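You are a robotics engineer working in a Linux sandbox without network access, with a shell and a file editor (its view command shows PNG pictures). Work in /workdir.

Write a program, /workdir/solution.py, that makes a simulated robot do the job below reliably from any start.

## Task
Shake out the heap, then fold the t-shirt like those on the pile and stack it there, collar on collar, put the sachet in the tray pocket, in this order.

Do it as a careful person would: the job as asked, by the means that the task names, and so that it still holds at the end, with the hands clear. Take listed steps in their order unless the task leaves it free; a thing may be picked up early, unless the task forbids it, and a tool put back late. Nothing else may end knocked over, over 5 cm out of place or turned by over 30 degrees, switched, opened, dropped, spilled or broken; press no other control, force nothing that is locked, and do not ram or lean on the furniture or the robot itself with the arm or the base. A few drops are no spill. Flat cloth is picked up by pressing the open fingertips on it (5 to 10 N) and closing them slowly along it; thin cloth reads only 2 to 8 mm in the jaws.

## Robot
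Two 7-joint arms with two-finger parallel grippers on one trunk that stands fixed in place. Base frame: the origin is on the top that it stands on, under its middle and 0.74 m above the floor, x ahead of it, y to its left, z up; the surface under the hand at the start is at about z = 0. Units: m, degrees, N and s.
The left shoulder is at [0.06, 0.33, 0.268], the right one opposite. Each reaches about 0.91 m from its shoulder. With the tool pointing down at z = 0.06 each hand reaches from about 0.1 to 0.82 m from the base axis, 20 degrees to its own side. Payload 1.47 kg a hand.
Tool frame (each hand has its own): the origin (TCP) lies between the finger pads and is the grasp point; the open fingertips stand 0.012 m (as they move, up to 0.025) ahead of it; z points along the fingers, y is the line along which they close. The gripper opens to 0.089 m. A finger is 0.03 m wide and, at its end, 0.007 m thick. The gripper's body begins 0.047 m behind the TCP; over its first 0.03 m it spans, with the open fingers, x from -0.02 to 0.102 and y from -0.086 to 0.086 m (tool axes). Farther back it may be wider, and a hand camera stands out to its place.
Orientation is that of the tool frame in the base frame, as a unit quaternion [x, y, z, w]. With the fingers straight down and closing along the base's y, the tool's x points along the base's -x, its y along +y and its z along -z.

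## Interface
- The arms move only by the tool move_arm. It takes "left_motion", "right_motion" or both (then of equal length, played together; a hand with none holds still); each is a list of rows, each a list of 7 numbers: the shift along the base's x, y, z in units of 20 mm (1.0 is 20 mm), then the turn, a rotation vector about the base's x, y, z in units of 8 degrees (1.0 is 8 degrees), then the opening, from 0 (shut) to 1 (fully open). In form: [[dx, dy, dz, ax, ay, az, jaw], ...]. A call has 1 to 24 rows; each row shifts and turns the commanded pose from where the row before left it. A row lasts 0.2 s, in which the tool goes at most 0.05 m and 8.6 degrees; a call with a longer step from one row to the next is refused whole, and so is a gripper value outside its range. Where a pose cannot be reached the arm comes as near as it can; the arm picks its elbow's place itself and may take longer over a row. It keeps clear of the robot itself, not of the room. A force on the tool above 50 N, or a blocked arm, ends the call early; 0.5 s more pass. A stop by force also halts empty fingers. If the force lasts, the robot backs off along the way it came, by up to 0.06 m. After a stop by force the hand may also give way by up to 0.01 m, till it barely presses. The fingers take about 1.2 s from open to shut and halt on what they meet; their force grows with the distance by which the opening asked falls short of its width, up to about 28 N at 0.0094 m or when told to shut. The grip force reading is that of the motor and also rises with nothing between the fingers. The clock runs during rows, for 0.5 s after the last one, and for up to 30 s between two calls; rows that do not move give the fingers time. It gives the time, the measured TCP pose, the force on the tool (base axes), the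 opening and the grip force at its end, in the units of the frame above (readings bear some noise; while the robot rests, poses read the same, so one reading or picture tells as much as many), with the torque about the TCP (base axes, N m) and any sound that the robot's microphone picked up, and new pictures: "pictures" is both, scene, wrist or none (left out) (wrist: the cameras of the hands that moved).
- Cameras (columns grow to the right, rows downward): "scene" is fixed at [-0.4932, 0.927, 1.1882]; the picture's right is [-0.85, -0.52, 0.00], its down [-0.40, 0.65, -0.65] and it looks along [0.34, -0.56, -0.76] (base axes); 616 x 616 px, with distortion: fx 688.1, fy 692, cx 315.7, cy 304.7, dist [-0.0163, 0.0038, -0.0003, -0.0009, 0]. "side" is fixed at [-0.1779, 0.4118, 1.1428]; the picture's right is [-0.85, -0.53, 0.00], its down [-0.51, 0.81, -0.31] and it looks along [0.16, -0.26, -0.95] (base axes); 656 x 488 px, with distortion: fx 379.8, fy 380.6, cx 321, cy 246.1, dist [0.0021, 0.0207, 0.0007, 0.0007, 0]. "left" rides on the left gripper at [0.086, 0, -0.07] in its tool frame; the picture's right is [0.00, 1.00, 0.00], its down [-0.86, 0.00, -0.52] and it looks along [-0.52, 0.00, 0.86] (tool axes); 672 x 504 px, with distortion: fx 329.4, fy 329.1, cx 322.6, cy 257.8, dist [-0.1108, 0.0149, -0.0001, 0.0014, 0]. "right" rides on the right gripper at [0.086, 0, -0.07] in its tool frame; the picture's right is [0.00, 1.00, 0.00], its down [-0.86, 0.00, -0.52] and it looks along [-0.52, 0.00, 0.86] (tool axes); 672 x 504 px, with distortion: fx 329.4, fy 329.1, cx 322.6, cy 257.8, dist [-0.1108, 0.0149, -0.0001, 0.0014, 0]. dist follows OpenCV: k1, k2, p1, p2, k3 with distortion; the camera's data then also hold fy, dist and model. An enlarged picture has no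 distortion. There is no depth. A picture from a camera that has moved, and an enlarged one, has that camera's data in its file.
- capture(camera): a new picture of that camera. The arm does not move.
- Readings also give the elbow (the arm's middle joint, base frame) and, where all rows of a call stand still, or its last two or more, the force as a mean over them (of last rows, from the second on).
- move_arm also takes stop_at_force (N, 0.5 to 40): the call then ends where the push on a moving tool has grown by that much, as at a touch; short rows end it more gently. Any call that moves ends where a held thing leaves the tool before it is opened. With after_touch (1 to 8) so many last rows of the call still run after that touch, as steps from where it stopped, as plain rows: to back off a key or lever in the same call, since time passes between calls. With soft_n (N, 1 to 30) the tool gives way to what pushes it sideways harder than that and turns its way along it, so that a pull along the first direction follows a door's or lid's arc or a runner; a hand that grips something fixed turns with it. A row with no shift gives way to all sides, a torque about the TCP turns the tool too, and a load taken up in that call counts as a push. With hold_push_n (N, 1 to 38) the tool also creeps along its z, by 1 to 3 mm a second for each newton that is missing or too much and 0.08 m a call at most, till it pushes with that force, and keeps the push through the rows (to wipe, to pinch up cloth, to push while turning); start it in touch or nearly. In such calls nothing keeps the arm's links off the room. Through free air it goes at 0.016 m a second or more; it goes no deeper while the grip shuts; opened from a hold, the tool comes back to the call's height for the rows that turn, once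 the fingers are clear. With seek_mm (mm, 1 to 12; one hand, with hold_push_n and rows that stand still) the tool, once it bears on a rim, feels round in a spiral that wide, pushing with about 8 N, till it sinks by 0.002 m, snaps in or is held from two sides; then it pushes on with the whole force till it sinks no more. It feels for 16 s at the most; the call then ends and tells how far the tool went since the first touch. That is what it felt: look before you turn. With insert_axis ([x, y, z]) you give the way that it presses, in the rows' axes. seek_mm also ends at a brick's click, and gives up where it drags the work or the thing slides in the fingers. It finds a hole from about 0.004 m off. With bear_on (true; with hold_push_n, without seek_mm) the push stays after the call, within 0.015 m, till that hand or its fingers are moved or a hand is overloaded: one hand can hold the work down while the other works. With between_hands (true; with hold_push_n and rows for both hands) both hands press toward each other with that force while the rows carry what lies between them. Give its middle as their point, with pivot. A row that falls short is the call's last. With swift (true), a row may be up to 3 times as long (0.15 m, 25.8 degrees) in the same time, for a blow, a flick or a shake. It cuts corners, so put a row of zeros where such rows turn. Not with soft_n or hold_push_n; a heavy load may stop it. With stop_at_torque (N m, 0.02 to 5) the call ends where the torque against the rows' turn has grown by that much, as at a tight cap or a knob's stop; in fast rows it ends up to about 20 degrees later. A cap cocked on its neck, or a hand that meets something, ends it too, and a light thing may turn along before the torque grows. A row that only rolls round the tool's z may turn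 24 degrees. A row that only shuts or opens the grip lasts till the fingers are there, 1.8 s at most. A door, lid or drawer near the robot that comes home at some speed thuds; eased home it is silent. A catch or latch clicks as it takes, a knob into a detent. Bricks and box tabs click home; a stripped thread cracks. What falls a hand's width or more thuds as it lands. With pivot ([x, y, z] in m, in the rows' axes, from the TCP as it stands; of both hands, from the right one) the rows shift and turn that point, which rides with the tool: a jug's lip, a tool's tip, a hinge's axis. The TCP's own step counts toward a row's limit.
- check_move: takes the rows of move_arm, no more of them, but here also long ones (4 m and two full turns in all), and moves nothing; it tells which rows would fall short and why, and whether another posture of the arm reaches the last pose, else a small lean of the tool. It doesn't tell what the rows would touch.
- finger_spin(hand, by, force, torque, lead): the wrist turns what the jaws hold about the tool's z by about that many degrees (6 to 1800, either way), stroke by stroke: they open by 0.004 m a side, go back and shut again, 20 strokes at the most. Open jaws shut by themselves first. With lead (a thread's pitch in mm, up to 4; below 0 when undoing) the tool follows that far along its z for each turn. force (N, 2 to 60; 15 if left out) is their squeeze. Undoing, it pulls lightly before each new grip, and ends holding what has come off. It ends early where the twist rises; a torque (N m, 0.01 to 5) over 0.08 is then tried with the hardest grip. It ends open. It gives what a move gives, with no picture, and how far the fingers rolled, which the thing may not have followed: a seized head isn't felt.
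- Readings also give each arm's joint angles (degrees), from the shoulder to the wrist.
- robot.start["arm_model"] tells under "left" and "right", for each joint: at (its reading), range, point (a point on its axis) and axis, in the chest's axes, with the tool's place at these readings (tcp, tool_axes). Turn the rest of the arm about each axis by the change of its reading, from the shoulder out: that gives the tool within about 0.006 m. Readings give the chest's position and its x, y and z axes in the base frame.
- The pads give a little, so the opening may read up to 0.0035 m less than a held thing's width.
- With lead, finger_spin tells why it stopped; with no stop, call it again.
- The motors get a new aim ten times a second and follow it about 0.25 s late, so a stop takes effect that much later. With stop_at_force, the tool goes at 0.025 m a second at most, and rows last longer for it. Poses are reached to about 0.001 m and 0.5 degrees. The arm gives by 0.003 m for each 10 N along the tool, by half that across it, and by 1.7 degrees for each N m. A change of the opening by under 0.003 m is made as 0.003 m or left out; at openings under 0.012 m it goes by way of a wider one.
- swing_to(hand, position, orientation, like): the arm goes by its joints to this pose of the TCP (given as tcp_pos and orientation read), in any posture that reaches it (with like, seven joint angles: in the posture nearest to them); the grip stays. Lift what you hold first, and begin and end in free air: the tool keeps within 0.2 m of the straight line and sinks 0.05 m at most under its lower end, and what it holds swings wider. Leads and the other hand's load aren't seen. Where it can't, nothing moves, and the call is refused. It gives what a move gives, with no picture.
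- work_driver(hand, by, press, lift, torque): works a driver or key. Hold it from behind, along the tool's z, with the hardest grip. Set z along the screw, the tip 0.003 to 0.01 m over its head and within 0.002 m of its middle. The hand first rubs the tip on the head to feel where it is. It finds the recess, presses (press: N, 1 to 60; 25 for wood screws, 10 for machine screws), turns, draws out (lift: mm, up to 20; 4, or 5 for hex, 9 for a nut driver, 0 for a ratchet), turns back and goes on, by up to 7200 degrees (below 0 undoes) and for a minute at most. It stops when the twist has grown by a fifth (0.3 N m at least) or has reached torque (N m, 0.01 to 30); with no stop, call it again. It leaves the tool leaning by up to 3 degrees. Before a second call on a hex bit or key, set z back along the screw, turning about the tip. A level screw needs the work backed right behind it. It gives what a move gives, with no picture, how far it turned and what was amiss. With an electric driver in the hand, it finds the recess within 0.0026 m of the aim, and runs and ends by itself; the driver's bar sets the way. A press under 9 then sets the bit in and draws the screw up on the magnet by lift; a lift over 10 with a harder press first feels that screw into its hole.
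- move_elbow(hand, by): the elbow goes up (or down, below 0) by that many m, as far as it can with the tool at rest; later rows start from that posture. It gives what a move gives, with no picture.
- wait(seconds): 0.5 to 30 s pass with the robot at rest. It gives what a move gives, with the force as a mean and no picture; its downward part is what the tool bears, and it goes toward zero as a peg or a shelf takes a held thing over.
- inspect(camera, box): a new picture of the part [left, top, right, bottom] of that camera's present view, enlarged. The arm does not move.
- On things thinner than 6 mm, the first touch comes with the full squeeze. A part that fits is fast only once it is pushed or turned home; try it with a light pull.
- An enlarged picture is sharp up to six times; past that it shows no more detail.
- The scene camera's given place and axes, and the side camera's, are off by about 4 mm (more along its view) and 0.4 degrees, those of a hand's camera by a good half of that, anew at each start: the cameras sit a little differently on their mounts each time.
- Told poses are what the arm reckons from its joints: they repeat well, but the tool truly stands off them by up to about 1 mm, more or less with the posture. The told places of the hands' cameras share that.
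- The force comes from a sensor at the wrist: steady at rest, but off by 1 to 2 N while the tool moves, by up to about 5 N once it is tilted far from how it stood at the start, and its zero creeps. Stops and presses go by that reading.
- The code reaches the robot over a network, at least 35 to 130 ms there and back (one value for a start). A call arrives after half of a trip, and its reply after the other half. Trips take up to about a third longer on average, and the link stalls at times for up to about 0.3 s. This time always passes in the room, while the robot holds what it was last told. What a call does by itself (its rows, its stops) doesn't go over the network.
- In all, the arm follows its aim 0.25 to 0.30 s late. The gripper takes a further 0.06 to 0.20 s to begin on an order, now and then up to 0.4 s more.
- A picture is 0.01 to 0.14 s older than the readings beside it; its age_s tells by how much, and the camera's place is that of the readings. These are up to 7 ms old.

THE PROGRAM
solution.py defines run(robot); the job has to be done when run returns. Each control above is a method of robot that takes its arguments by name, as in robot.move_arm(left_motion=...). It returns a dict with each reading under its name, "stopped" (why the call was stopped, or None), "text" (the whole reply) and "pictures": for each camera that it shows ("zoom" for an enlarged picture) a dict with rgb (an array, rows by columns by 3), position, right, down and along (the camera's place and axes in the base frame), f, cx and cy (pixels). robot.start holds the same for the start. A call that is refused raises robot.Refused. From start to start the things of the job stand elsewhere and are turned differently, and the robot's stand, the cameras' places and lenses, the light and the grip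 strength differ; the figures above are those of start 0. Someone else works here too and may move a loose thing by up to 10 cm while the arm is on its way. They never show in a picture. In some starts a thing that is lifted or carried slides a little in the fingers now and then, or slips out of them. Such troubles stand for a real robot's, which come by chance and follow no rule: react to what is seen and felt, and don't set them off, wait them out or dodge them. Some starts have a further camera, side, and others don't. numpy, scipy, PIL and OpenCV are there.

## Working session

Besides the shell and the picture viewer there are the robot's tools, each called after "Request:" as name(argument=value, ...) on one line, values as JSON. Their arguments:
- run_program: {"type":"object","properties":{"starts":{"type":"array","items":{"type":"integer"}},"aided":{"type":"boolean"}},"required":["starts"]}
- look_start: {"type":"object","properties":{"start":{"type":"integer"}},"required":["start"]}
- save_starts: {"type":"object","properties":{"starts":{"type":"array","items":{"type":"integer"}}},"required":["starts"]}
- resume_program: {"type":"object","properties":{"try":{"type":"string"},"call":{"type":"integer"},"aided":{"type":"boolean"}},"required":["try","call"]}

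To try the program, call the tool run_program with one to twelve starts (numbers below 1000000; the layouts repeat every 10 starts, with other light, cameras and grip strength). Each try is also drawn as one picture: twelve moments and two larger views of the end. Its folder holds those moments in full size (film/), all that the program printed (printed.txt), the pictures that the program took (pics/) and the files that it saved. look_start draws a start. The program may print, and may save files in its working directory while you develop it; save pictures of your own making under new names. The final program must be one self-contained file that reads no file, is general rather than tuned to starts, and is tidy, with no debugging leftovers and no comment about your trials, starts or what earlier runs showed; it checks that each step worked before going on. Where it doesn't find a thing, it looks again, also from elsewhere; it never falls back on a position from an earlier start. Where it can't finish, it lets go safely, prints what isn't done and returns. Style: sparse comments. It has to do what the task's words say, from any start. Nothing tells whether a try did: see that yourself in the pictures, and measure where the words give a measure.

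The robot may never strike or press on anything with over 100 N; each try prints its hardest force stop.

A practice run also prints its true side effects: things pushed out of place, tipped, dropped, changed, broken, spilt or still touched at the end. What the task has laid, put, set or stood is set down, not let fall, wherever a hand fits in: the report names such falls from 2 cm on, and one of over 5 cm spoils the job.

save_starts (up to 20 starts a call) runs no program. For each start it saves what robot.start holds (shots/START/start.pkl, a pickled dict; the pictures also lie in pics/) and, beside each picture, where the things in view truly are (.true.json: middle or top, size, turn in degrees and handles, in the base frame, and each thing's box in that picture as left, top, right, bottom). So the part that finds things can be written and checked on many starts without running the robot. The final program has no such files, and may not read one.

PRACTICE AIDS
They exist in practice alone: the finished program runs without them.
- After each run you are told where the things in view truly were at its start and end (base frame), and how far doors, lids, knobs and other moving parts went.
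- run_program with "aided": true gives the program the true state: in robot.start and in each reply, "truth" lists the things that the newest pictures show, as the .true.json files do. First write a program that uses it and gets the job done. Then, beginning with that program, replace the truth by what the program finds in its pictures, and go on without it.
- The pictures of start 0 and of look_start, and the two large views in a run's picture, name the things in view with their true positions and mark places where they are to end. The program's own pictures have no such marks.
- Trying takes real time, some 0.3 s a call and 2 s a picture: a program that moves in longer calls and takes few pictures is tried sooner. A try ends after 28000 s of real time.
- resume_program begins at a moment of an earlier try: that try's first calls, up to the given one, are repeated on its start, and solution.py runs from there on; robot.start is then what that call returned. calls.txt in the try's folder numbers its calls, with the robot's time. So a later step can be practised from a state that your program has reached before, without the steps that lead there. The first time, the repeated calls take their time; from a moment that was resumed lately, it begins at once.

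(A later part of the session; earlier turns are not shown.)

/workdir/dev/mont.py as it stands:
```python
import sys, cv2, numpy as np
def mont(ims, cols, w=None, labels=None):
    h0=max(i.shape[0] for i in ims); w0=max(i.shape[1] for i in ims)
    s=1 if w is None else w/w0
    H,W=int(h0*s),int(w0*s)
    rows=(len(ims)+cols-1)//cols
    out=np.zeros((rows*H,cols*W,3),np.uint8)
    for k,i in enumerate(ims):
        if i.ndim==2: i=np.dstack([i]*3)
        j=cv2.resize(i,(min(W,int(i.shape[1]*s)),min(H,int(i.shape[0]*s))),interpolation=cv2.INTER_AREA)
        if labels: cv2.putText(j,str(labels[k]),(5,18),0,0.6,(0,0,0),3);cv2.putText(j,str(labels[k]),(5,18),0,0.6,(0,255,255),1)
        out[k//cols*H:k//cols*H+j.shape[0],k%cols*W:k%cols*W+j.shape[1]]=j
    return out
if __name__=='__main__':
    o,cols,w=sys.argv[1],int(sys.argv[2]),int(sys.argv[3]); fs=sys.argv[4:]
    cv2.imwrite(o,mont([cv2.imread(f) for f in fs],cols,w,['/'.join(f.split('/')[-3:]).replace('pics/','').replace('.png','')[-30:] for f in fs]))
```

Request:
run_program(starts=[30,31,32,33,34,35,36,37,38,39], aided=true)

```text
start 30: the program crashed; ended at 195 s after 90 calls; force stops 1, the hardest at 50 N; side effects: cookout tee is still touched; picture: runs/017_start30/film.png
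truly, at the start (base frame, m): blue t-shirt middle [0.323, -0.261, 0.028], its own corners (two of the hem, then the upper outer ends) [[0.26, -0.244, 0.002], [0.29, -0.331, 0.002], [0.32, -0.357, 0.001], [0.278, -0.179, 0.001]], the middle of its top edge [0.423, -0.28, 0.002], 20% lying open; sachet middle [0.075, -0.155, 0.011], turned -110.0 degrees; tray pocket top [0.001, 0.541, 0.008], turned 92.0 degrees
truly, at the end (base frame, m): blue t-shirt middle [0.581, 0.396, 0.013], its own corners (two of the hem, then the upper outer ends) [[0.589, 0.31, 0.013], [0.533, 0.315, 0.015], [0.631, 0.369, 0.013], [0.535, 0.352, 0.008]], the middle of its top edge [0.546, 0.287, 0.002], 25% lying open; sachet middle [0.075, -0.155, 0.011], turned -110.0 degrees; tray pocket top [0.001, 0.541, 0.008], turned 92.0 degrees; folded t-shirt middle [0.177, 0.547, 0.018], turned -89.0 degrees; folded t-shirt middle [0.168, 0.544, 0.039], turned -88.0 degrees
Traceback (most recent call last):
  File "solution.py", line 787, in run
    job.stack(job.fold_across(shirt))
    ~~~~~~~~~^^^^^^^^^^^^^^^^^^^^^^^^
  File "solution.py", line 760, in stack
    arms.go({'left': path}, speed=0.2)
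    ~~~~~~~^^^^^^^^^^^^^^^^^^^^^^^^^^^
  File "solution.py", line 461, in go
    raise Failed(stopped)
<run_path>.Failed: stopped in row 3 (left hand): the force on the tool passed its limit at 50 N (the readings are from after the stop); the commanded pose is now the measured one

start 31: the program ran to its end; ended at 224 s after 99 calls; force stops 0; side effects: none; picture: runs/017_start31/film.png
truly, at the start (base frame, m): blue t-shirt middle [0.324, -0.181, 0.028], its own corners (two of the hem, then the upper outer ends) [[0.259, -0.176, 0.002], [0.305, -0.256, 0.002], [0.34, -0.276, 0.001], [0.265, -0.109, 0.001]], the middle of its top edge [0.426, -0.181, 0.002], 21% lying open; sachet middle [0.081, -0.141, 0.011], turned -115.0 degrees; tray pocket top [-0.014, 0.533, 0.008], turned 95.0 degrees
truly, at the end (base frame, m): blue t-shirt middle [0.134, 0.54, 0.063], its own corners (two of the hem, then the upper outer ends) [[0.229, 0.563, 0.06], [0.216, 0.503, 0.063], [0.156, 0.561, 0.055], [0.089, 0.589, 0.067]], the middle of its top edge [0.252, 0.528, 0.054], 27% lying open; sachet middle [0.081, -0.141, 0.011], turned -115.0 degrees; tray pocket top [-0.014, 0.533, 0.008], turned 95.0 degrees; folded t-shirt middle [0.152, 0.546, 0.039], turned -84.0 degrees; folded t-shirt middle [0.162, 0.553, 0.018], turned -85.0 degrees; linen tray middle [0.111, 0.545, 0.013], turned -85.0 degrees

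start 32: the program crashed; ended at 238 s after 106 calls; force stops 1, the hardest at 50 N; side effects: cookout tee is still touched; picture: runs/017_start32/film.png
truly, at the start (base frame, m): blue t-shirt middle [0.322, -0.241, 0.028], its own corners (two of the hem, then the upper outer ends) [[0.263, -0.212, 0.002], [0.276, -0.303, 0.002], [0.301, -0.335, 0.001], [0.293, -0.152, 0.001]], the middle of its top edge [0.417, -0.279, 0.002], 20% lying open; sachet middle [0.063, -0.142, 0.011], turned -123.0 degrees; tray pocket top [0.008, 0.574, 0.008], turned 88.0 degrees; crank wheel middle [0.434, 0.2, 0.775], turned -90.0 degrees; lid board middle [0.519, 0.135, 0.746], turned -90.0 degrees
truly, at the end (base frame, m): blue t-shirt middle [0.571, 0.4, 0.014], its own corners (two of the hem, then the upper outer ends) [[0.566, 0.314, 0.016], [0.53, 0.335, 0.013], [0.587, 0.388, 0.016], [0.525, 0.367, 0.014]], the middle of its top edge [0.532, 0.293, 0.006], 26% lying open; sachet middle [0.063, -0.142, 0.011], turned -123.0 degrees; tray pocket top [0.008, 0.574, 0.008], turned 88.0 degrees; folded t-shirt middle [0.181, 0.565, 0.018], turned -93.0 degrees; folded t-shirt middle [0.174, 0.565, 0.039], turned -92.0 degrees
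Traceback (most recent call last):
  File "solution.py", line 787, in run
    job.stack(job.fold_across(shirt))
    ~~~~~~~~~^^^^^^^^^^^^^^^^^^^^^^^^
  File "solution.py", line 760, in stack
    arms.go({'left': path}, speed=0.2)
    ~~~~~~~^^^^^^^^^^^^^^^^^^^^^^^^^^^
  File "solution.py", line 461, in go
    raise Failed(stopped)
<run_path>.Failed: stopped in row 3 (left hand): the force on the tool passed its limit at 50 N (the readings are from after the stop); the commanded pose is now the measured one

start 33: the program ran to its end; ended at 216 s after 99 calls; force stops 0; side effects: none; picture: runs/017_start33/film.png
truly, at the start (base frame, m): blue t-shirt middle [0.326, -0.269, 0.028], its own corners (two of the hem, then the upper outer ends) [[0.264, -0.249, 0.002], [0.289, -0.337, 0.002], [0.318, -0.366, 0.001], [0.286, -0.185, 0.001]], the middle of its top edge [0.425, -0.294, 0.002], 20% lying open; sachet middle [0.097, -0.112, 0.011], turned -103.0 degrees; tray pocket top [-0.013, 0.545, 0.008], turned 100.0 degrees; crank wheel middle [0.434, 0.2, 0.775], turned -90.0 degrees; lid board middle [0.519, 0.135, 0.746], turned -90.0 degrees
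truly, at the end (base frame, m): blue t-shirt middle [0.141, 0.57, 0.063], its own corners (two of the hem, then the upper outer ends) [[0.226, 0.617, 0.059], [0.235, 0.552, 0.066], [0.161, 0.609, 0.068], [0.104, 0.599, 0.061]], the middle of its top edge [0.257, 0.579, 0.055], 27% lying open; sachet middle [0.097, -0.112, 0.011], turned -103.0 degrees; tray pocket top [-0.013, 0.545, 0.008], turned 100.0 degrees; folded t-shirt middle [0.147, 0.569, 0.039], turned -80.0 degrees; folded t-shirt middle [0.16, 0.579, 0.018], turned -81.0 degrees; linen tray middle [0.111, 0.566, 0.013], turned -80.0 degrees

start 34: the program crashed; ended at 161 s after 76 calls; force stops 0; side effects: none; picture: runs/017_start34/film.png
truly, at the start (base frame, m): blue t-shirt middle [0.336, -0.162, 0.028], its own corners (two of the hem, then the upper outer ends) [[0.272, -0.146, 0.002], [0.304, -0.233, 0.002], [0.335, -0.259, 0.001], [0.289, -0.081, 0.001]], the middle of its top edge [0.436, -0.179, 0.002], 20% lying open; sachet middle [0.11, -0.163, 0.011], turned -64.0 degrees; tray pocket top [-0.015, 0.571, 0.008], turned 93.0 degrees; crank wheel middle [0.434, 0.2, 0.775], turned -90.0 degrees; lid board middle [0.519, 0.135, 0.746], turned -90.0 degrees
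truly, at the end (base frame, m): blue t-shirt middle [0.401, 0.068, 0.007], its own corners (two of the hem, then the upper outer ends) [[0.634, 0.191, 0.008], [0.614, -0.002, 0.018], [0.312, 0.014, 0.025], [0.283, 0.258, 0.007]], the middle of its top edge [0.204, 0.037, 0.002], 70% lying open; sachet middle [0.11, -0.163, 0.011], turned -64.0 degrees; tray pocket top [-0.015, 0.571, 0.008], turned 93.0 degrees; crank wheel middle [0.434, 0.2, 0.775], turned -90.0 degrees; lid board middle [0.519, 0.135, 0.746], turned -90.0 degrees
Traceback (most recent call last):
  File "solution.py", line 786, in run
    shirt = job.fold_side(shirt, sign)
  File "solution.py", line 720, in fold_side
    raise Failed('a side fold is not straight')
<run_path>.Failed: a side fold is not straight

start 35: the program crashed; ended at 235 s after 106 calls; force stops 1, the hardest at 50 N; side effects: cookout tee is still touched; picture: runs/017_start35/film.png
truly, at the start (base frame, m): blue t-shirt middle [0.339, -0.179, 0.028], its own corners (two of the hem, then the upper outer ends) [[0.278, -0.157, 0.002], [0.3, -0.246, 0.002], [0.329, -0.275, 0.001], [0.301, -0.094, 0.001]], the middle of its top edge [0.437, -0.206, 0.002], 20% lying open; sachet middle [0.072, -0.156, 0.011], turned -75.0 degrees; tray pocket top [0.022, 0.523, 0.008], turned 106.0 degrees; lid board middle [0.519, 0.135, 0.746], turned -90.0 degrees
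truly, at the end (base frame, m): blue t-shirt middle [0.585, 0.511, 0.014], its own corners (two of the hem, then the upper outer ends) [[0.598, 0.423, 0.012], [0.539, 0.439, 0.014], [0.55, 0.502, 0.016], [0.651, 0.511, 0.014]], the middle of its top edge [0.561, 0.402, 0.002], 25% lying open; sachet middle [0.072, -0.156, 0.011], turned -75.0 degrees; tray pocket top [0.022, 0.523, 0.008], turned 106.0 degrees; folded t-shirt middle [0.191, 0.573, 0.018], turned -75.0 degrees; folded t-shirt middle [0.183, 0.566, 0.039], turned -74.0 degrees
Traceback (most recent call last):
  File "solution.py", line 787, in run
    job.stack(job.fold_across(shirt))
    ~~~~~~~~~^^^^^^^^^^^^^^^^^^^^^^^^
  File "solution.py", line 760, in stack
    arms.go({'left': path}, speed=0.2)
    ~~~~~~~^^^^^^^^^^^^^^^^^^^^^^^^^^^
  File "solution.py", line 461, in go
    raise Failed(stopped)
<run_path>.Failed: stopped in row 3 (left hand): the force on the tool passed its limit at 50 N (the readings are from after the stop); the commanded pose is now the measured one

start 36: the program crashed; ended at 60 s after 30 calls; force stops 0; side effects: none; picture: runs/017_start36/film.png
truly, at the start (base frame, m): blue t-shirt middle [0.345, -0.198, 0.028], its own corners (two of the hem, then the upper outer ends) [[0.281, -0.183, 0.002], [0.314, -0.269, 0.002], [0.345, -0.295, 0.001], [0.297, -0.118, 0.001]], the middle of its top edge [0.446, -0.214, 0.002], 20% lying open; sachet middle [0.092, -0.159, 0.011], turned -86.0 degrees; tray pocket top [0.019, 0.575, 0.008], turned 88.0 degrees
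truly, at the end (base frame, m): blue t-shirt middle [0.531, -0.031, 0.012], its own corners (two of the hem, then the upper outer ends) [[0.403, -0.043, 0.004], [0.464, -0.155, 0.005], [0.547, -0.249, 0.005], [0.555, 0.198, 0.001]], the middle of its top edge [0.464, -0.025, 0.001], 41% lying open; sachet middle [0.092, -0.159, 0.011], turned -86.0 degrees; tray pocket top [0.019, 0.575, 0.008], turned 88.0 degrees; crank wheel middle [0.434, 0.2, 0.775], turned -90.0 degrees; lid board middle [0.519, 0.135, 0.746], turned -90.0 degrees
Shaking out again: the shirt lies the wrong way round
Traceback (most recent call last):
  File "solution.py", line 784, in run
    shirt = job.shake_out()
  File "solution.py", line 684, in shake_out
    self.spread_by_hem(hem, face_up)
    ~~~~~~~~~~~~~~~~~~^^^^^^^^^^^^^^
  File "solution.py", line 653, in spread_by_hem
    raise Failed('the shirt lies the wrong way round')
<run_path>.Failed: the shirt lies the wrong way round

start 37: the program crashed; ended at 197 s after 89 calls; force stops 1, the hardest at 50 N; side effects: cookout tee is still touched; picture: runs/017_start37/film.png
truly, at the start (base frame, m): blue t-shirt middle [0.342, -0.175, 0.028], its own corners (two of the hem, then the upper outer ends) [[0.281, -0.15, 0.002], [0.3, -0.24, 0.002], [0.327, -0.27, 0.001], [0.307, -0.088, 0.001]], the middle of its top edge [0.438, -0.206, 0.002], 21% lying open; sachet middle [0.076, -0.141, 0.011], turned -95.0 degrees; tray pocket top [-0.006, 0.576, 0.008], turned 88.0 degrees; lid board middle [0.519, 0.135, 0.746], turned -90.0 degrees
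truly, at the end (base frame, m): blue t-shirt middle [0.577, 0.446, 0.014], its own corners (two of the hem, then the upper outer ends) [[0.562, 0.355, 0.014], [0.514, 0.371, 0.016], [0.589, 0.423, 0.016], [0.628, 0.466, 0.02]], the middle of its top edge [0.542, 0.338, 0.002], 26% lying open; sachet middle [0.076, -0.141, 0.011], turned -95.0 degrees; tray pocket top [-0.006, 0.576, 0.008], turned 88.0 degrees; folded t-shirt middle [0.168, 0.569, 0.018], turned -92.0 degrees; folded t-shirt middle [0.161, 0.569, 0.039], turned -91.0 degrees
Traceback (most recent call last):
  File "solution.py", line 787, in run
    job.stack(job.fold_across(shirt))
    ~~~~~~~~~^^^^^^^^^^^^^^^^^^^^^^^^
  File "solution.py", line 760, in stack
    arms.go({'left': path}, speed=0.2)
    ~~~~~~~^^^^^^^^^^^^^^^^^^^^^^^^^^^
  File "solution.py", line 461, in go
    raise Failed(stopped)
<run_path>.Failed: stopped in row 4 (left hand): the force on the tool passed its limit at 50 N (the readings are from after the stop); the commanded pose is now the measured one

start 38: the program ran to its end; ended at 222 s after 99 calls; force stops 0; side effects: none; picture: runs/017_start38/film.png
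truly, at the start (base frame, m): blue t-shirt middle [0.353, -0.16, 0.028], its own corners (two of the hem, then the upper outer ends) [[0.288, -0.159, 0.002], [0.338, -0.236, 0.002], [0.374, -0.255, 0.001], [0.29, -0.092, 0.001]], the middle of its top edge [0.455, -0.155, 0.002], 20% lying open; sachet middle [0.163, -0.142, 0.011], turned -110.0 degrees; tray pocket top [0.025, 0.549, 0.008], turned 88.0 degrees
truly, at the end (base frame, m): blue t-shirt middle [0.185, 0.547, 0.063], its own corners (two of the hem, then the upper outer ends) [[0.276, 0.567, 0.058], [0.269, 0.51, 0.062], [0.189, 0.547, 0.054], [0.168, 0.577, 0.064]], the middle of its top edge [0.304, 0.556, 0.05], 28% lying open; sachet middle [0.163, -0.142, 0.011], turned -110.0 degrees; tray pocket top [0.025, 0.549, 0.008], turned 88.0 degrees; folded t-shirt middle [0.191, 0.541, 0.039], turned -91.0 degrees; folded t-shirt middle [0.198, 0.541, 0.018], turned -93.0 degrees; linen tray middle [0.15, 0.545, 0.013], turned -92.0 degrees

start 39: the program crashed; ended at 32 s after 17 calls; force stops 0; side effects: cookout tee is still touched; picture: runs/017_start39/film.png
truly, at the start (base frame, m): blue t-shirt middle [0.36, -0.195, 0.028], its own corners (two of the hem, then the upper outer ends) [[0.295, -0.199, 0.002], [0.35, -0.272, 0.002], [0.388, -0.288, 0.001], [0.292, -0.131, 0.001]], the middle of its top edge [0.461, -0.183, 0.002], 20% lying open; sachet middle [0.069, -0.125, 0.011], turned -103.0 degrees; tray pocket top [-0.01, 0.545, 0.008], turned 99.0 degrees; lid board middle [0.519, 0.135, 0.746], turned -90.0 degrees
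truly, at the end (base frame, m): blue t-shirt middle [0.352, -0.197, 0.02], its own corners (two of the hem, then the upper outer ends) [[0.29, -0.197, 0.001], [0.34, -0.274, 0.002], [0.386, -0.284, 0.009], [0.284, -0.13, 0.001]], the middle of its top edge [0.461, -0.183, 0.003], 20% lying open; sachet middle [0.069, -0.125, 0.011], turned -103.0 degrees; tray pocket top [-0.01, 0.545, 0.008], turned 99.0 degrees
Shaking out again: the left hand holds nothing
Traceback (most recent call last):
  File "solution.py", line 784, in run
    shirt = job.shake_out()
  File "solution.py", line 686, in shake_out
    self.spread_by_ends(plan, mask)
    ~~~~~~~~~~~~~~~~~~~^^^^^^^^^^^^
  File "solution.py", line 647, in spread_by_ends
    self.arms.pinch({hand: (tab.at, tab.out + 180, yaws[hand]) for hand, tab in ends.items()}, keep=0)
    ~~~~~~~~~~~~~~~^^^^^^^^^^^^^^^^^^^^^^^^^^^^^^^^^^^^^^^^^^^^^^^^^^^^^^^^^^^^^^^^^^^^^^^^^^^^^^^^^^^
  File "solution.py", line 534, in pinch
    self.check_hold(grips)
    ~~~~~~~~~~~~~~~^^^^^^^
  File "solution.py", line 425, in check_hold
    raise Failed(f'the {hand} hand holds nothing')
<run_path>.Failed: the left hand holds nothing
```

```bash
cd /workdir; cat > dev/dm.py <<'E'
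import sys,glob,os,re,cv2
sys.path.insert(0,'/workdir/dev')
from mont import mont
pre,pat,cols,w=sys.argv[1],sys.argv[2],int(sys.argv[3]),int(sys.argv[4])
fs=[f for d in sorted(glob.glob('/workdir/runs/'+pre+'*')) for f in sorted(glob.glob(d+'/d*.jpg')) if re.search(pat,os.path.basename(f))]
cv2.imwrite('/workdir/view/a.jpg',mont([cv2.imread(f) for f in fs],cols,w,[f.split('/')[-2].split('start')[1]+' '+os.path.basename(f)[1:-4] for f in fs]))
print(len(fs))
E
cut -c1-330 runs/017_start31/log.txt; grep -A1 "50 N" runs/017_start3*/trace.txt | grep " l " | cut -c1-200; python dev/dm.py 017 spread 7 260
```

```text
@4 wall 0.698
@8 d01 pile {frame: F([0.151 0.547] 7.0), width: 0.181, length: 0.229, z: 0.036, fill: 0.946, out: 0.002, motif: [-0.072  0.003]}
@11 d02 spread [False, None]
@13 d03 heap [{at: [ 0.245 -0.12 ], out: 150.421, size: 0.001}, {at: [ 0.429 -0.188], out: 1.408, size: 0.001}, {at: [ 0.35  -0.273], out: -70.187, size: 0.001}]
@22 span 0.429
@30 d04 spread [True, {frame: F([0.3   0.032] -180.2), span: 0.310, score: 0.840}]
@39 span 0.289
@47 d05 spread [False, {frame: F([0.616 0.023] 0.5), span: 0.315, score: 0.917}]
@47 flat {turn: -0.561, mid: [0.619 0.021], length: 0.444, lo: [0.156 0.158], hi: [0.16 0.16], shoulders: [0.058, 0.034], sleeves: [0.188, 0.251], area: 0.142}
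@47 side -1 {right: [0.191, 0.127], left: [-0.107, 0.209]}
@59 d06 side [ 0.002  0.001  0.    -0.001 -0.003 -0.004 -0.004 -0.004]
@59 side 1 {left: [0.191, 0.125], right: [-0.081, 0.148]}
@71 d07 side [-0.004 -0.004 -0.006 -0.009 -0.013 -0.019 -0.022 -0.021]
@71 across 2.218 [0.617 0.021] [0.178 0.004]
@83 d08 packet {frame: F([0.536 0.021] 3.0), width: 0.187, length: 0.220, z: 0.015, fill: 0.891, out: 0.003, motif: [-0.074 -0.001]}
@91 d09 tow [0.353 0.572 0.042]
@99 d10 pile {frame: F([0.15  0.541] 3.7), width: 0.186, length: 0.219, z: 0.070, fill: 0.953, out: 0.005, motif: [-0.07 -0.  ]}
@99 stacked [[-0.002 -0.006], -3.224, 0.082]
runs/017_start30/trace.txt-     l [0.5947, 0.473, 0.0401] w=0.004 g=28.5 F=[0.2, -0.9, 0.0] q=[-18, 29, 4, 111, -4, 37, -24]
runs/017_start32/trace.txt-     l [0.5955, 0.4733, 0.0396] w=0.0045 g=27.7 F=[-1.5, 1.4, 0.2] q=[-17, 29, 2, 111, -2, 37, -26]
runs/017_start35/trace.txt-     l [0.5947, 0.5852, 0.0411] w=0.0052 g=25.2 F=[-2.5, 0.7, -0.8] q=[-27, 35, 2, 102, -3, 40, -33]
runs/017_start37/trace.txt-     l [0.5943, 0.5094, 0.0401] w=0.0049 g=16.2 F=[-3.1, 0.4, 0.4] q=[-20, 31, 2, 108, -3, 39, -27]
30
```

View /workdir/view/a.jpg

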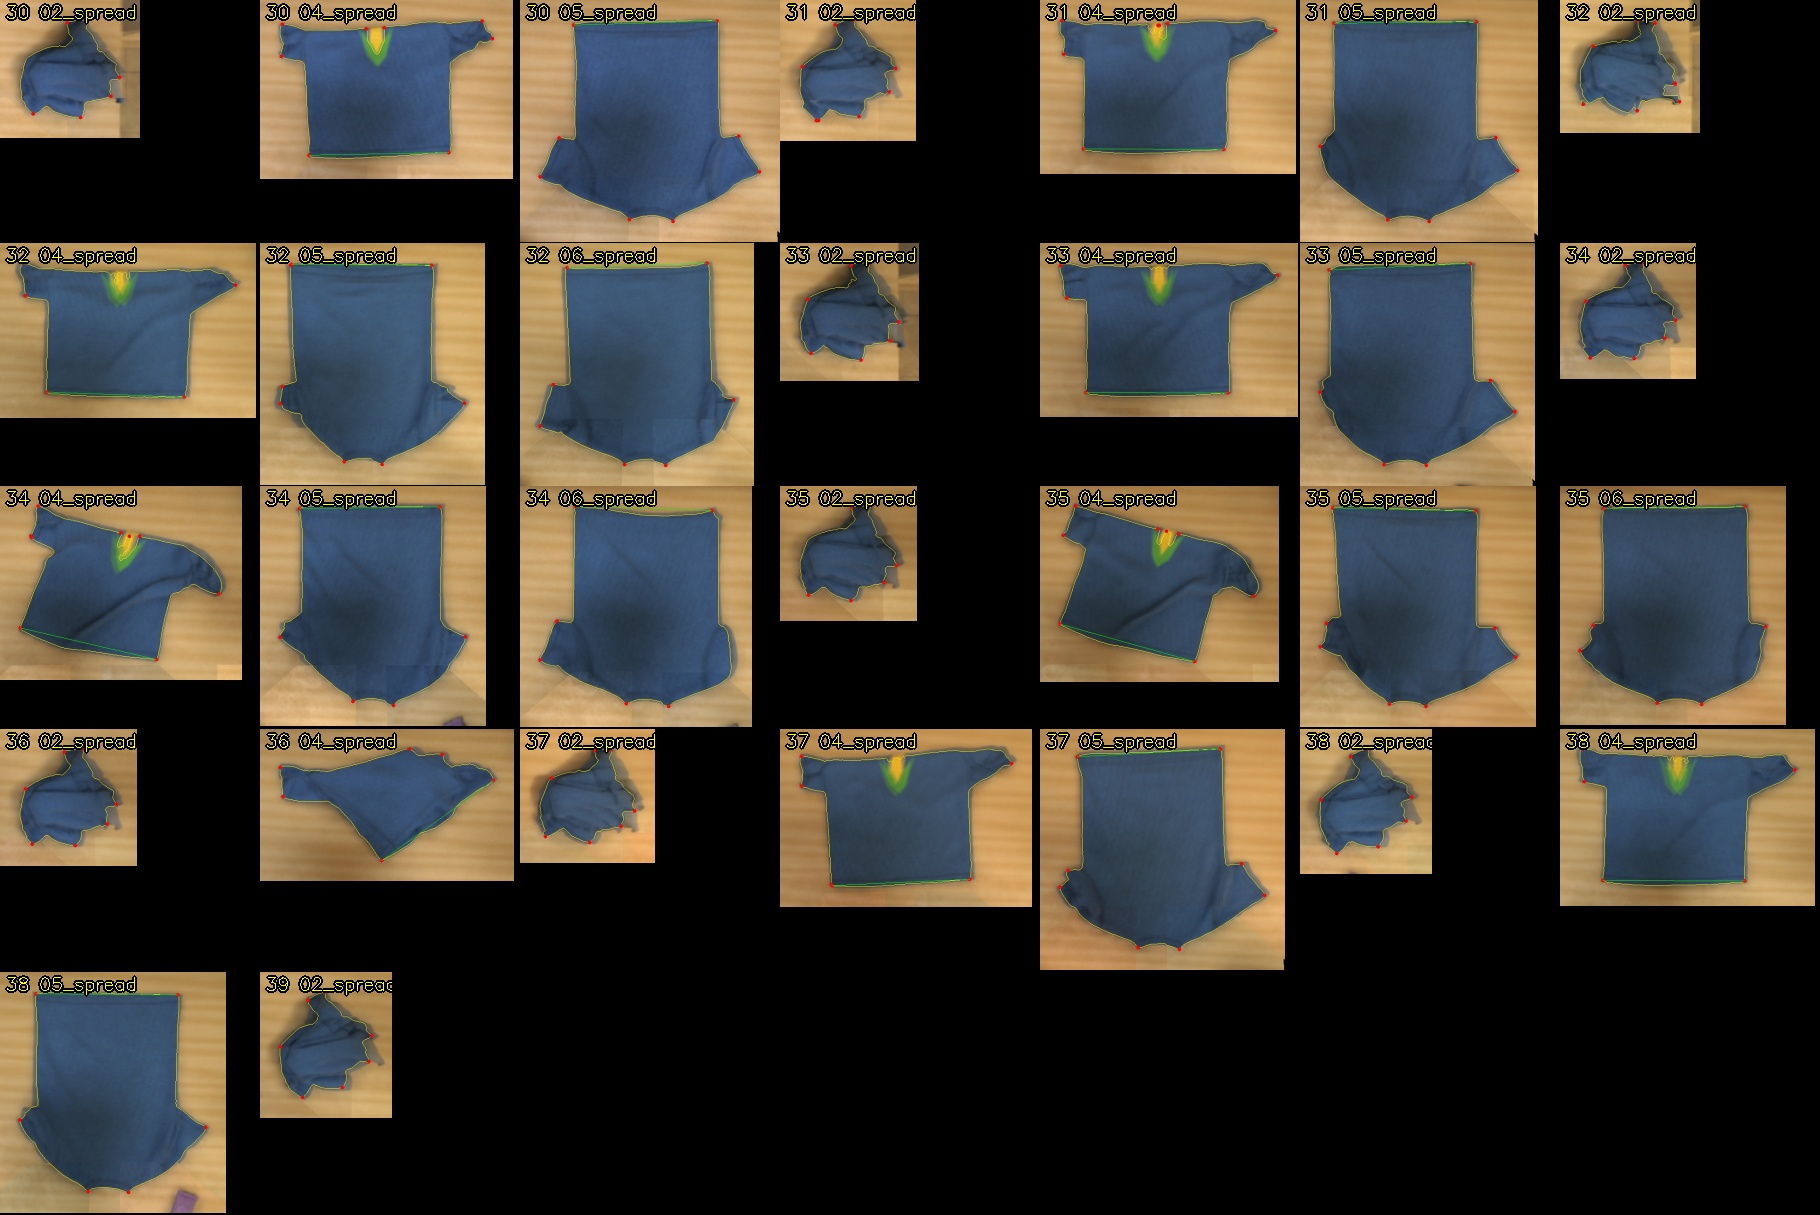

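```bash
cd /workdir; python dev/dm.py 017 'side|packet|tow|1._pile' 8 230; for k in 30 32 33 34 35 37 38; do echo "-- $k"; grep -h "flat\|side \[\|packet\|stacked\|span " runs/017_start$k/log.txt | cut -c1-220; done
```

```text
28
-- 30
@22 span 0.427
@39 span 0.292
@47 flat {turn: 0.394, mid: [0.612 0.024], length: 0.443, lo: [0.156 0.158], hi: [0.161 0.16 ], shoulders: [0.041, 0.034], sleeves: [0.238, 0.247], area: 0.148}
@59 d06 side [-0.004 -0.002 -0.001 -0.004 -0.005 -0.004 -0.006 -0.007]
@71 d07 side [-0.001 -0.001 -0.    -0.001 -0.003 -0.006 -0.007 -0.006]
@83 d08 packet {frame: F([0.539 0.022] 3.9), width: 0.180, length: 0.229, z: 0.015, fill: 0.923, out: 0.003, motif: [-0.07  -0.002]}
-- 32
@22 span 0.416
@39 span 0.287
@47 flat {turn: 0.059, mid: [0.628 0.022], length: 0.444, lo: [0.149 0.153], hi: [0.158 0.159], shoulders: [0.079, 0.038], sleeves: [0.181, 0.226], area: 0.133}
@56 span 0.285
@64 flat {turn: 1.842, mid: [0.6   0.032], length: 0.439, lo: [0.156 0.157], hi: [0.16 0.16], shoulders: [0.043, 0.034], sleeves: [0.226, 0.204], area: 0.140}
@76 d07 side [-0.01  -0.011 -0.009 -0.009 -0.008 -0.008 -0.008 -0.009]
@88 d08 side [-0.007 -0.005 -0.007 -0.009 -0.013 -0.018 -0.017 -0.02 ]
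@100 d09 packet {frame: F([0.524 0.033] 5.8), width: 0.174, length: 0.227, z: 0.015, fill: 0.940, out: 0.002, motif: [-0.072 -0.001]}
-- 33
@22 span 0.424
@39 span 0.292
@47 flat {turn: 0.641, mid: [0.623 0.026], length: 0.445, lo: [0.155 0.157], hi: [0.159 0.159], shoulders: [0.058, 0.035], sleeves: [0.181, 0.247], area: 0.140}
@59 d06 side [-0.003 -0.003 -0.003 -0.002 -0.003 -0.003 -0.003 -0.006]
@71 d07 side [ 0.     0.001  0.    -0.002 -0.005 -0.011 -0.012 -0.004]
@83 d08 packet {frame: F([0.535 0.027] 4.0), width: 0.189, length: 0.222, z: 0.015, fill: 0.954, out: 0.003, motif: [-0.072 -0.001]}
@99 stacked [[0.    0.001], 2.897, 0.074]
-- 34
@22 span 0.430
@39 span 0.297
@47 flat {turn: -0.443, mid: [0.619 0.028], length: 0.441, lo: [0.153 0.153], hi: [0.158 0.155], shoulders: [0.075, 0.038], sleeves: [0.201, 0.209], area: 0.132}
@56 span 0.291
@64 flat {turn: -0.517, mid: [0.615 0.03 ], length: 0.423, lo: [0.159 0.159], hi: [0.161 0.162], shoulders: [0.044, 0.031], sleeves: [0.233, 0.191], area: 0.139}
@76 d07 side [-0.008 -0.013 -0.015 -0.02  -0.022 -0.028 -0.032 -0.033]
-- 35
@22 span 0.428
@39 span 0.294
@47 flat {turn: 1.010, mid: [0.622 0.03 ], length: 0.438, lo: [0.148 0.152], hi: [0.16  0.159], shoulders: [0.074, 0.035], sleeves: [0.194, 0.237], area: 0.135}
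@56 span 0.292
@64 flat {turn: 0.923, mid: [0.633 0.025], length: 0.436, lo: [0.16 0.16], hi: [0.163 0.162], shoulders: [0.040, 0.031], sleeves: [0.213, 0.198], area: 0.140}
@76 d07 side [-0.006 -0.005 -0.007 -0.011 -0.015 -0.018 -0.017 -0.016]
@88 d08 side [-0.017 -0.018 -0.018 -0.019 -0.021 -0.023 -0.022 -0.023]
@100 d09 packet {frame: F([0.561 0.01 ] 2.1), width: 0.175, length: 0.225, z: 0.015, fill: 0.906, out: 0.002, motif: [-0.065 -0.003]}
-- 37
@22 span 0.425
@39 span 0.287
@47 flat {turn: 1.457, mid: [0.608 0.03 ], length: 0.439, lo: [0.155 0.156], hi: [0.163 0.158], shoulders: [0.048, 0.035], sleeves: [0.209, 0.244], area: 0.141}
@59 d06 side [-0.003  0.     0.001  0.002  0.001  0.002  0.001  0.006]
@71 d07 side [-0.007 -0.011 -0.01  -0.011 -0.013 -0.018 -0.016 -0.018]
@83 d08 packet {frame: F([0.524 0.022] 3.8), width: 0.187, length: 0.215, z: 0.015, fill: 0.934, out: 0.003, motif: [-0.075 -0.   ]}
-- 38
@22 span 0.427
@39 span 0.300
@47 flat {turn: -1.020, mid: [0.639 0.025], length: 0.439, lo: [0.152 0.155], hi: [0.16  0.159], shoulders: [0.058, 0.036], sleeves: [0.189, 0.221], area: 0.135}
@59 d06 side [-0.002  0.003  0.007  0.012  0.015  0.015  0.013  0.007]
@71 d07 side [-0.004 -0.005 -0.008 -0.011 -0.015 -0.02  -0.019 -0.014]
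@83 d08 packet {frame: F([0.582 0.035] 1.8), width: 0.198, length: 0.231, z: 0.015, fill: 0.898, out: 0.004, motif: [-0.074  0.009]}
@99 stacked [[0.01  0.008], 7.102, 0.078]
```

View /workdir/view/a.jpg

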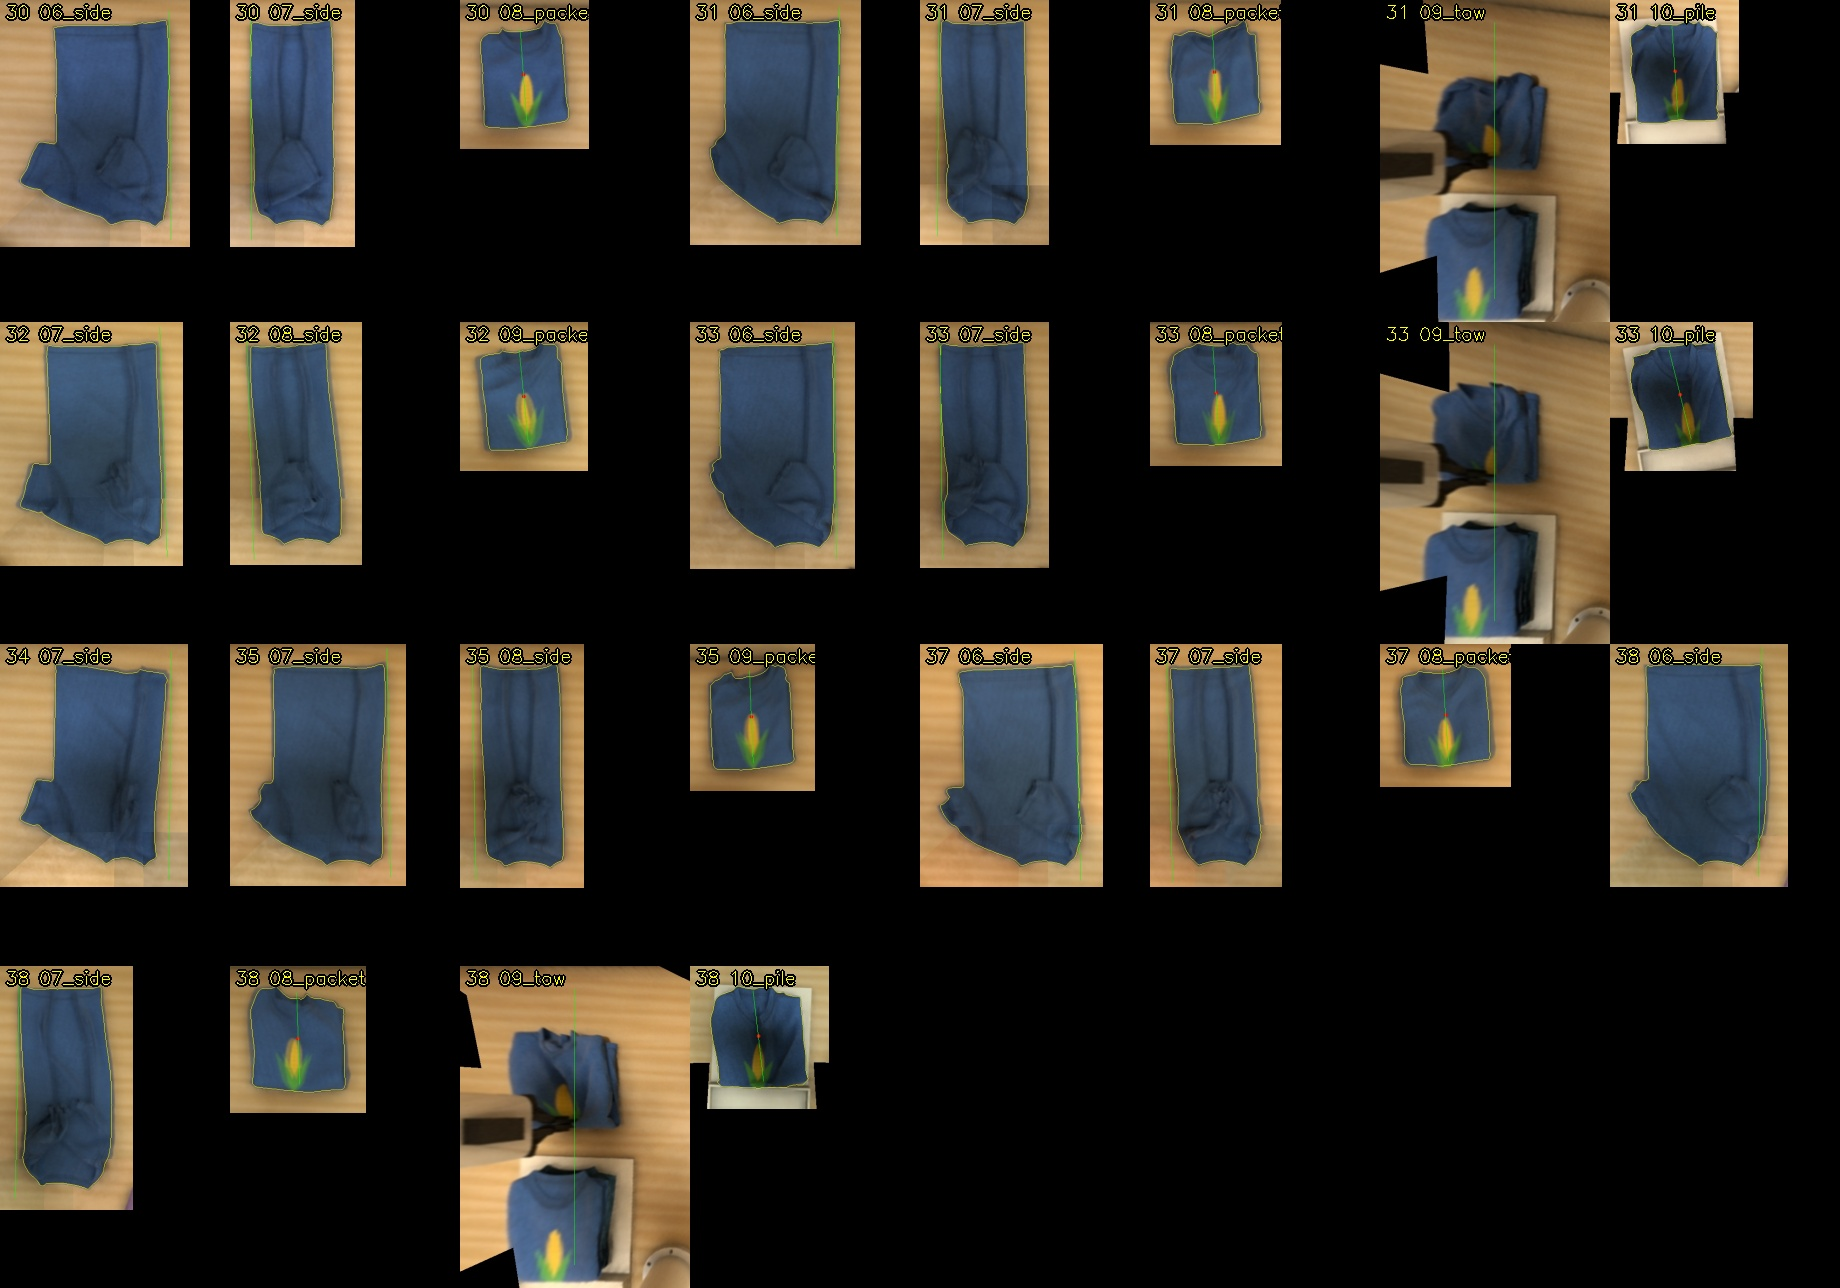

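```bash
cd /workdir; python - <<'E'
import sys,glob,cv2
sys.path.insert(0,'dev')
from mont import mont
ims=[];L=[]
for j in (-2,-1):
  for k in (31,33,38):
    f=sorted(glob.glob(f'runs/017_start{k}/pics/*left.png'))[j]
    ims.append(cv2.resize(cv2.imread(f)[100:400,160:510],None,fx=1.7,fy=1.7,interpolation=cv2.INTER_CUBIC)); L.append(k)
cv2.imwrite('view/a.jpg',mont(ims,3,labels=L))
E
grep TRUTH runs/017_start31/trace.txt | tail -1 | cut -c1-600; grep TRUTH runs/017_start30/trace.txt | tail -1 | cut -c1-600;  sed -n '/^@13/,/^@27/p' runs/017_start34/trace.txt | grep -v TRUTH | cut -c1-170; sed -n '/^@14/,$p' runs/017_start39/trace.txt | grep -v TRUTH | cut -c1-170
```

```text
@99    TRUTH {centre: [0.134, 0.540, 0.063], corners: [[0.037, 0.621, 0.065], [0.052, 0.450, 0.073], [0.238, 0.446, 0.057], [0.238, 0.628, 0.057]], top_z: 0.092, own_corners: [[0.229, 0.563, 0.060], [0.216, 0.503, 0.063], [0.156, 0.561, 0.055], [0.089, 0.589, 0.067]], lies_open: 0.270, neck: [0.252, 0.528, 0.054]}
@83    TRUTH {centre: [0.526, 0.022, 0.013], corners: [[0.428, 0.108, 0.012], [0.445, -0.076, 0.011], [0.644, -0.049, 0.028], [0.621, 0.114, 0.012]], top_z: 0.040, own_corners: [[0.606, 0.051, 0.013], [0.616, -0.003, 0.014], [0.540, 0.080, 0.014], [0.579, -0.011, 0.008]], lies_open: 0.280, neck: [0.643, 0.018, 0.002]}
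@13 capture t=None real=2.2
@13 d03 heap [{at: [ 0.268 -0.086], out: 140.845, size: 0.001}, {at: [ 0.436 -0.183], out: -8.494, size: 0.001}, {at: [ 0.345 -0.253], out: -79.593, size: 0.001}]
@14 swing_to t=21.7 real=2.7
     r [0.3453, -0.253, 0.1499] w=0.0889 g=0.2 F=[0.2, 0.1, 0.1] q=[13, -29, 0, 158, 4, 51, 0]
@15 swing_to t=23.7 real=3.1
     l [0.2679, -0.0862, 0.1496] w=0.0889 g=0.0 F=[-0.1, 0.4, -0.1] q=[60, 3, 4, 128, -2, 46, 116]
@16 move_arm t=25.1 real=21.3
     l [0.269, -0.0874, 0.033] w=0.0451 g=0.1 F=[-0.6, -0.2, 3.0] q=[63, 17, 1, 132, -3, 27, 118]
     r [0.3453, -0.2541, 0.0317] w=0.0451 g=0.9 F=[-0.1, 0.1, 2.4] q=[14, -7, 0, 164, 8, 23, -4]
@17 move_arm t=29.5 real=129.4
     l [0.2707, -0.0888, 0.0306] w=0.0024 g=26.4 F=[0.3, -0.1, 5.2] q=[62, 18, 1, 132, -3, 27, 117]
     r [0.3457, -0.2523, 0.0289] w=0.0028 g=25.7 F=[-0.6, 1.4, 5.8] q=[15, -6, 0, 164, 8, 22, -4]
@18 move_arm t=32.8 real=75.6
     l [0.2599, 0.1213, 0.4954] w=0.0024 g=25.7 F=[-0.2, 0.3, -0.6] q=[61, -27, -8, 96, -4, 110, 52]
     r [0.2593, -0.0605, 0.4973] w=0.0028 g=25.8 F=[-0.2, 0.3, -0.5] q=[19, -20, 23, 89, 8, 109, 44]
@19 move_arm t=39.0 real=89.8 STOP=stopped in row 14 (left hand): the force on the tool changed by as much as was asked; the commanded pose now l
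     l [0.2593, 0.2485, 0.4985] w=0.0024 g=26.3 F=[0.7, -2.3, -0.3] q=[58, -41, -15, 103, -11, 117, 41]
     r [0.2591, -0.189, 0.4987] w=0.0024 g=25.7 F=[-0.2, 2.6, -0.3] q=[18, -34, 8, 100, 5, 113, 27]
@20 move_arm t=39.9 real=19.1
     l [0.2602, 0.2295, 0.5007] w=0.0021 g=26.1 F=[0.3, -0.5, -0.8] q=[58, -38, -14, 101, -9, 116, 43]
     r [0.2599, -0.1687, 0.4999] w=0.0024 g=24.9 F=[0.0, 0.3, -0.5] q=[18, -33, 11, 99, 6, 112, 30]
@21 move_arm t=42.0 real=49.9
     l [0.2601, 0.2297, 0.4998] w=0.0021 g=25.8 F=[0.2, -0.4, -0.1] q=[57, -39, -14, 102, -9, 116, 42]
     r [0.2604, -0.169, 0.5001] w=0.0024 g=26.2 F=[0.0, 0.4, -0.2] q=[18, -33, 11, 99, 6, 112, 30]
@22 move_arm t=43.9 real=32.9 STOP=stopped in row 4 (right hand): the force on the tool changed by as much as was asked; the commanded pose now l
     l [0.2606, 0.2514, 0.4991] w=0.0024 g=25.7 F=[0.4, -2.6, -0.8] q=[57, -41, -15, 102, -11, 117, 41]
     r [0.26, -0.1905, 0.5001] w=0.0024 g=26.2 F=[0.1, 2.9, -0.2] q=[18, -34, 8, 101, 5, 113, 27]
@22 span 0.430
@23 move_arm t=48.3 real=62.1
     l [0.5504, 0.2448, 0.0364] w=0.0021 g=25.6 F=[0.0, -1.7, 0.1] q=[52, 31, -43, 121, 32, 41, -12]
     r [0.5509, -0.185, 0.0363] w=0.0024 g=26.3 F=[-0.2, 1.6, 0.3] q=[8, 25, 9, 118, -6, 37, 21]
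@24 move_arm t=50.2 real=24.5
     l [0.5502, 0.2448, 0.0371] w=0.015 g=0.1 F=[-0.2, 0.1, 0.0] q=[52, 30, -43, 121, 32, 40, -12]
     r [0.5509, -0.1854, 0.0359] w=0.0157 g=0.0 F=[0.2, 0.3, -0.2] q=[8, 25, 9, 119, -6, 37, 21]
@25 move_arm t=51.4 real=15.8
     l [0.55, 0.2849, 0.0336] w=0.015 g=0.0 F=[-0.2, 0.1, 0.6] q=[47, 30, -43, 122, 32, 40, -17]
     r [0.5508, -0.225, 0.0325] w=0.0157 g=0.0 F=[-0.1, 0.3, 0.0] q=[4, 24, 8, 121, -6, 36, 17]
@26 move_arm t=53.0 real=16.5
     l [0.5003, 0.285, 0.1603] w=0.084 g=0.1 F=[0.2, 0.8, 0.4] q=[67, -1, -61, 129, -2, 51, 7]
     r [0.5001, -0.2258, 0.1605] w=0.0805 g=0.0 F=[0.0, 0.4, -0.1] q=[3, 2, 10, 127, 0, 52, 14]
@27 swing_to t=55.1 real=20.0
@14 swing_to t=22.6 real=2.8
     r [0.3971, -0.2807, 0.1494] w=0.0887 g=0.0 F=[0.1, 0.2, 0.2] q=[7, -18, 0, 149, 4, 50, -22]
@15 swing_to t=25.0 real=2.6
     l [0.2755, -0.1451, 0.1496] w=0.0887 g=0.1 F=[-0.2, -0.1, 0.4] q=[62, 13, 5, 114, -4, 50, 137]
@16 move_arm t=26.4 real=19.1
     l [0.2763, -0.1434, 0.0327] w=0.0452 g=1.0 F=[0.6, 0.4, 3.5] q=[65, 25, 1, 119, -4, 33, 136]
     r [0.3972, -0.281, 0.0313] w=0.0452 g=0.8 F=[0.0, 0.3, 1.9] q=[8, 1, 0, 154, 6, 26, -25]
@17 move_arm t=32.1 real=154.7
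     l [0.2794, -0.1452, 0.0329] w=0.0015 g=27.8 F=[0.7, -0.2, 6.0] q=[65, 26, 1, 119, -4, 33, 136]
     r [0.3965, -0.2797, 0.0281] w=0.004 g=27.9 F=[-1.0, 1.2, 5.7] q=[8, 2, 0, 155, 7, 25, -25]
@17 FAILED the left hand holds nothing
```

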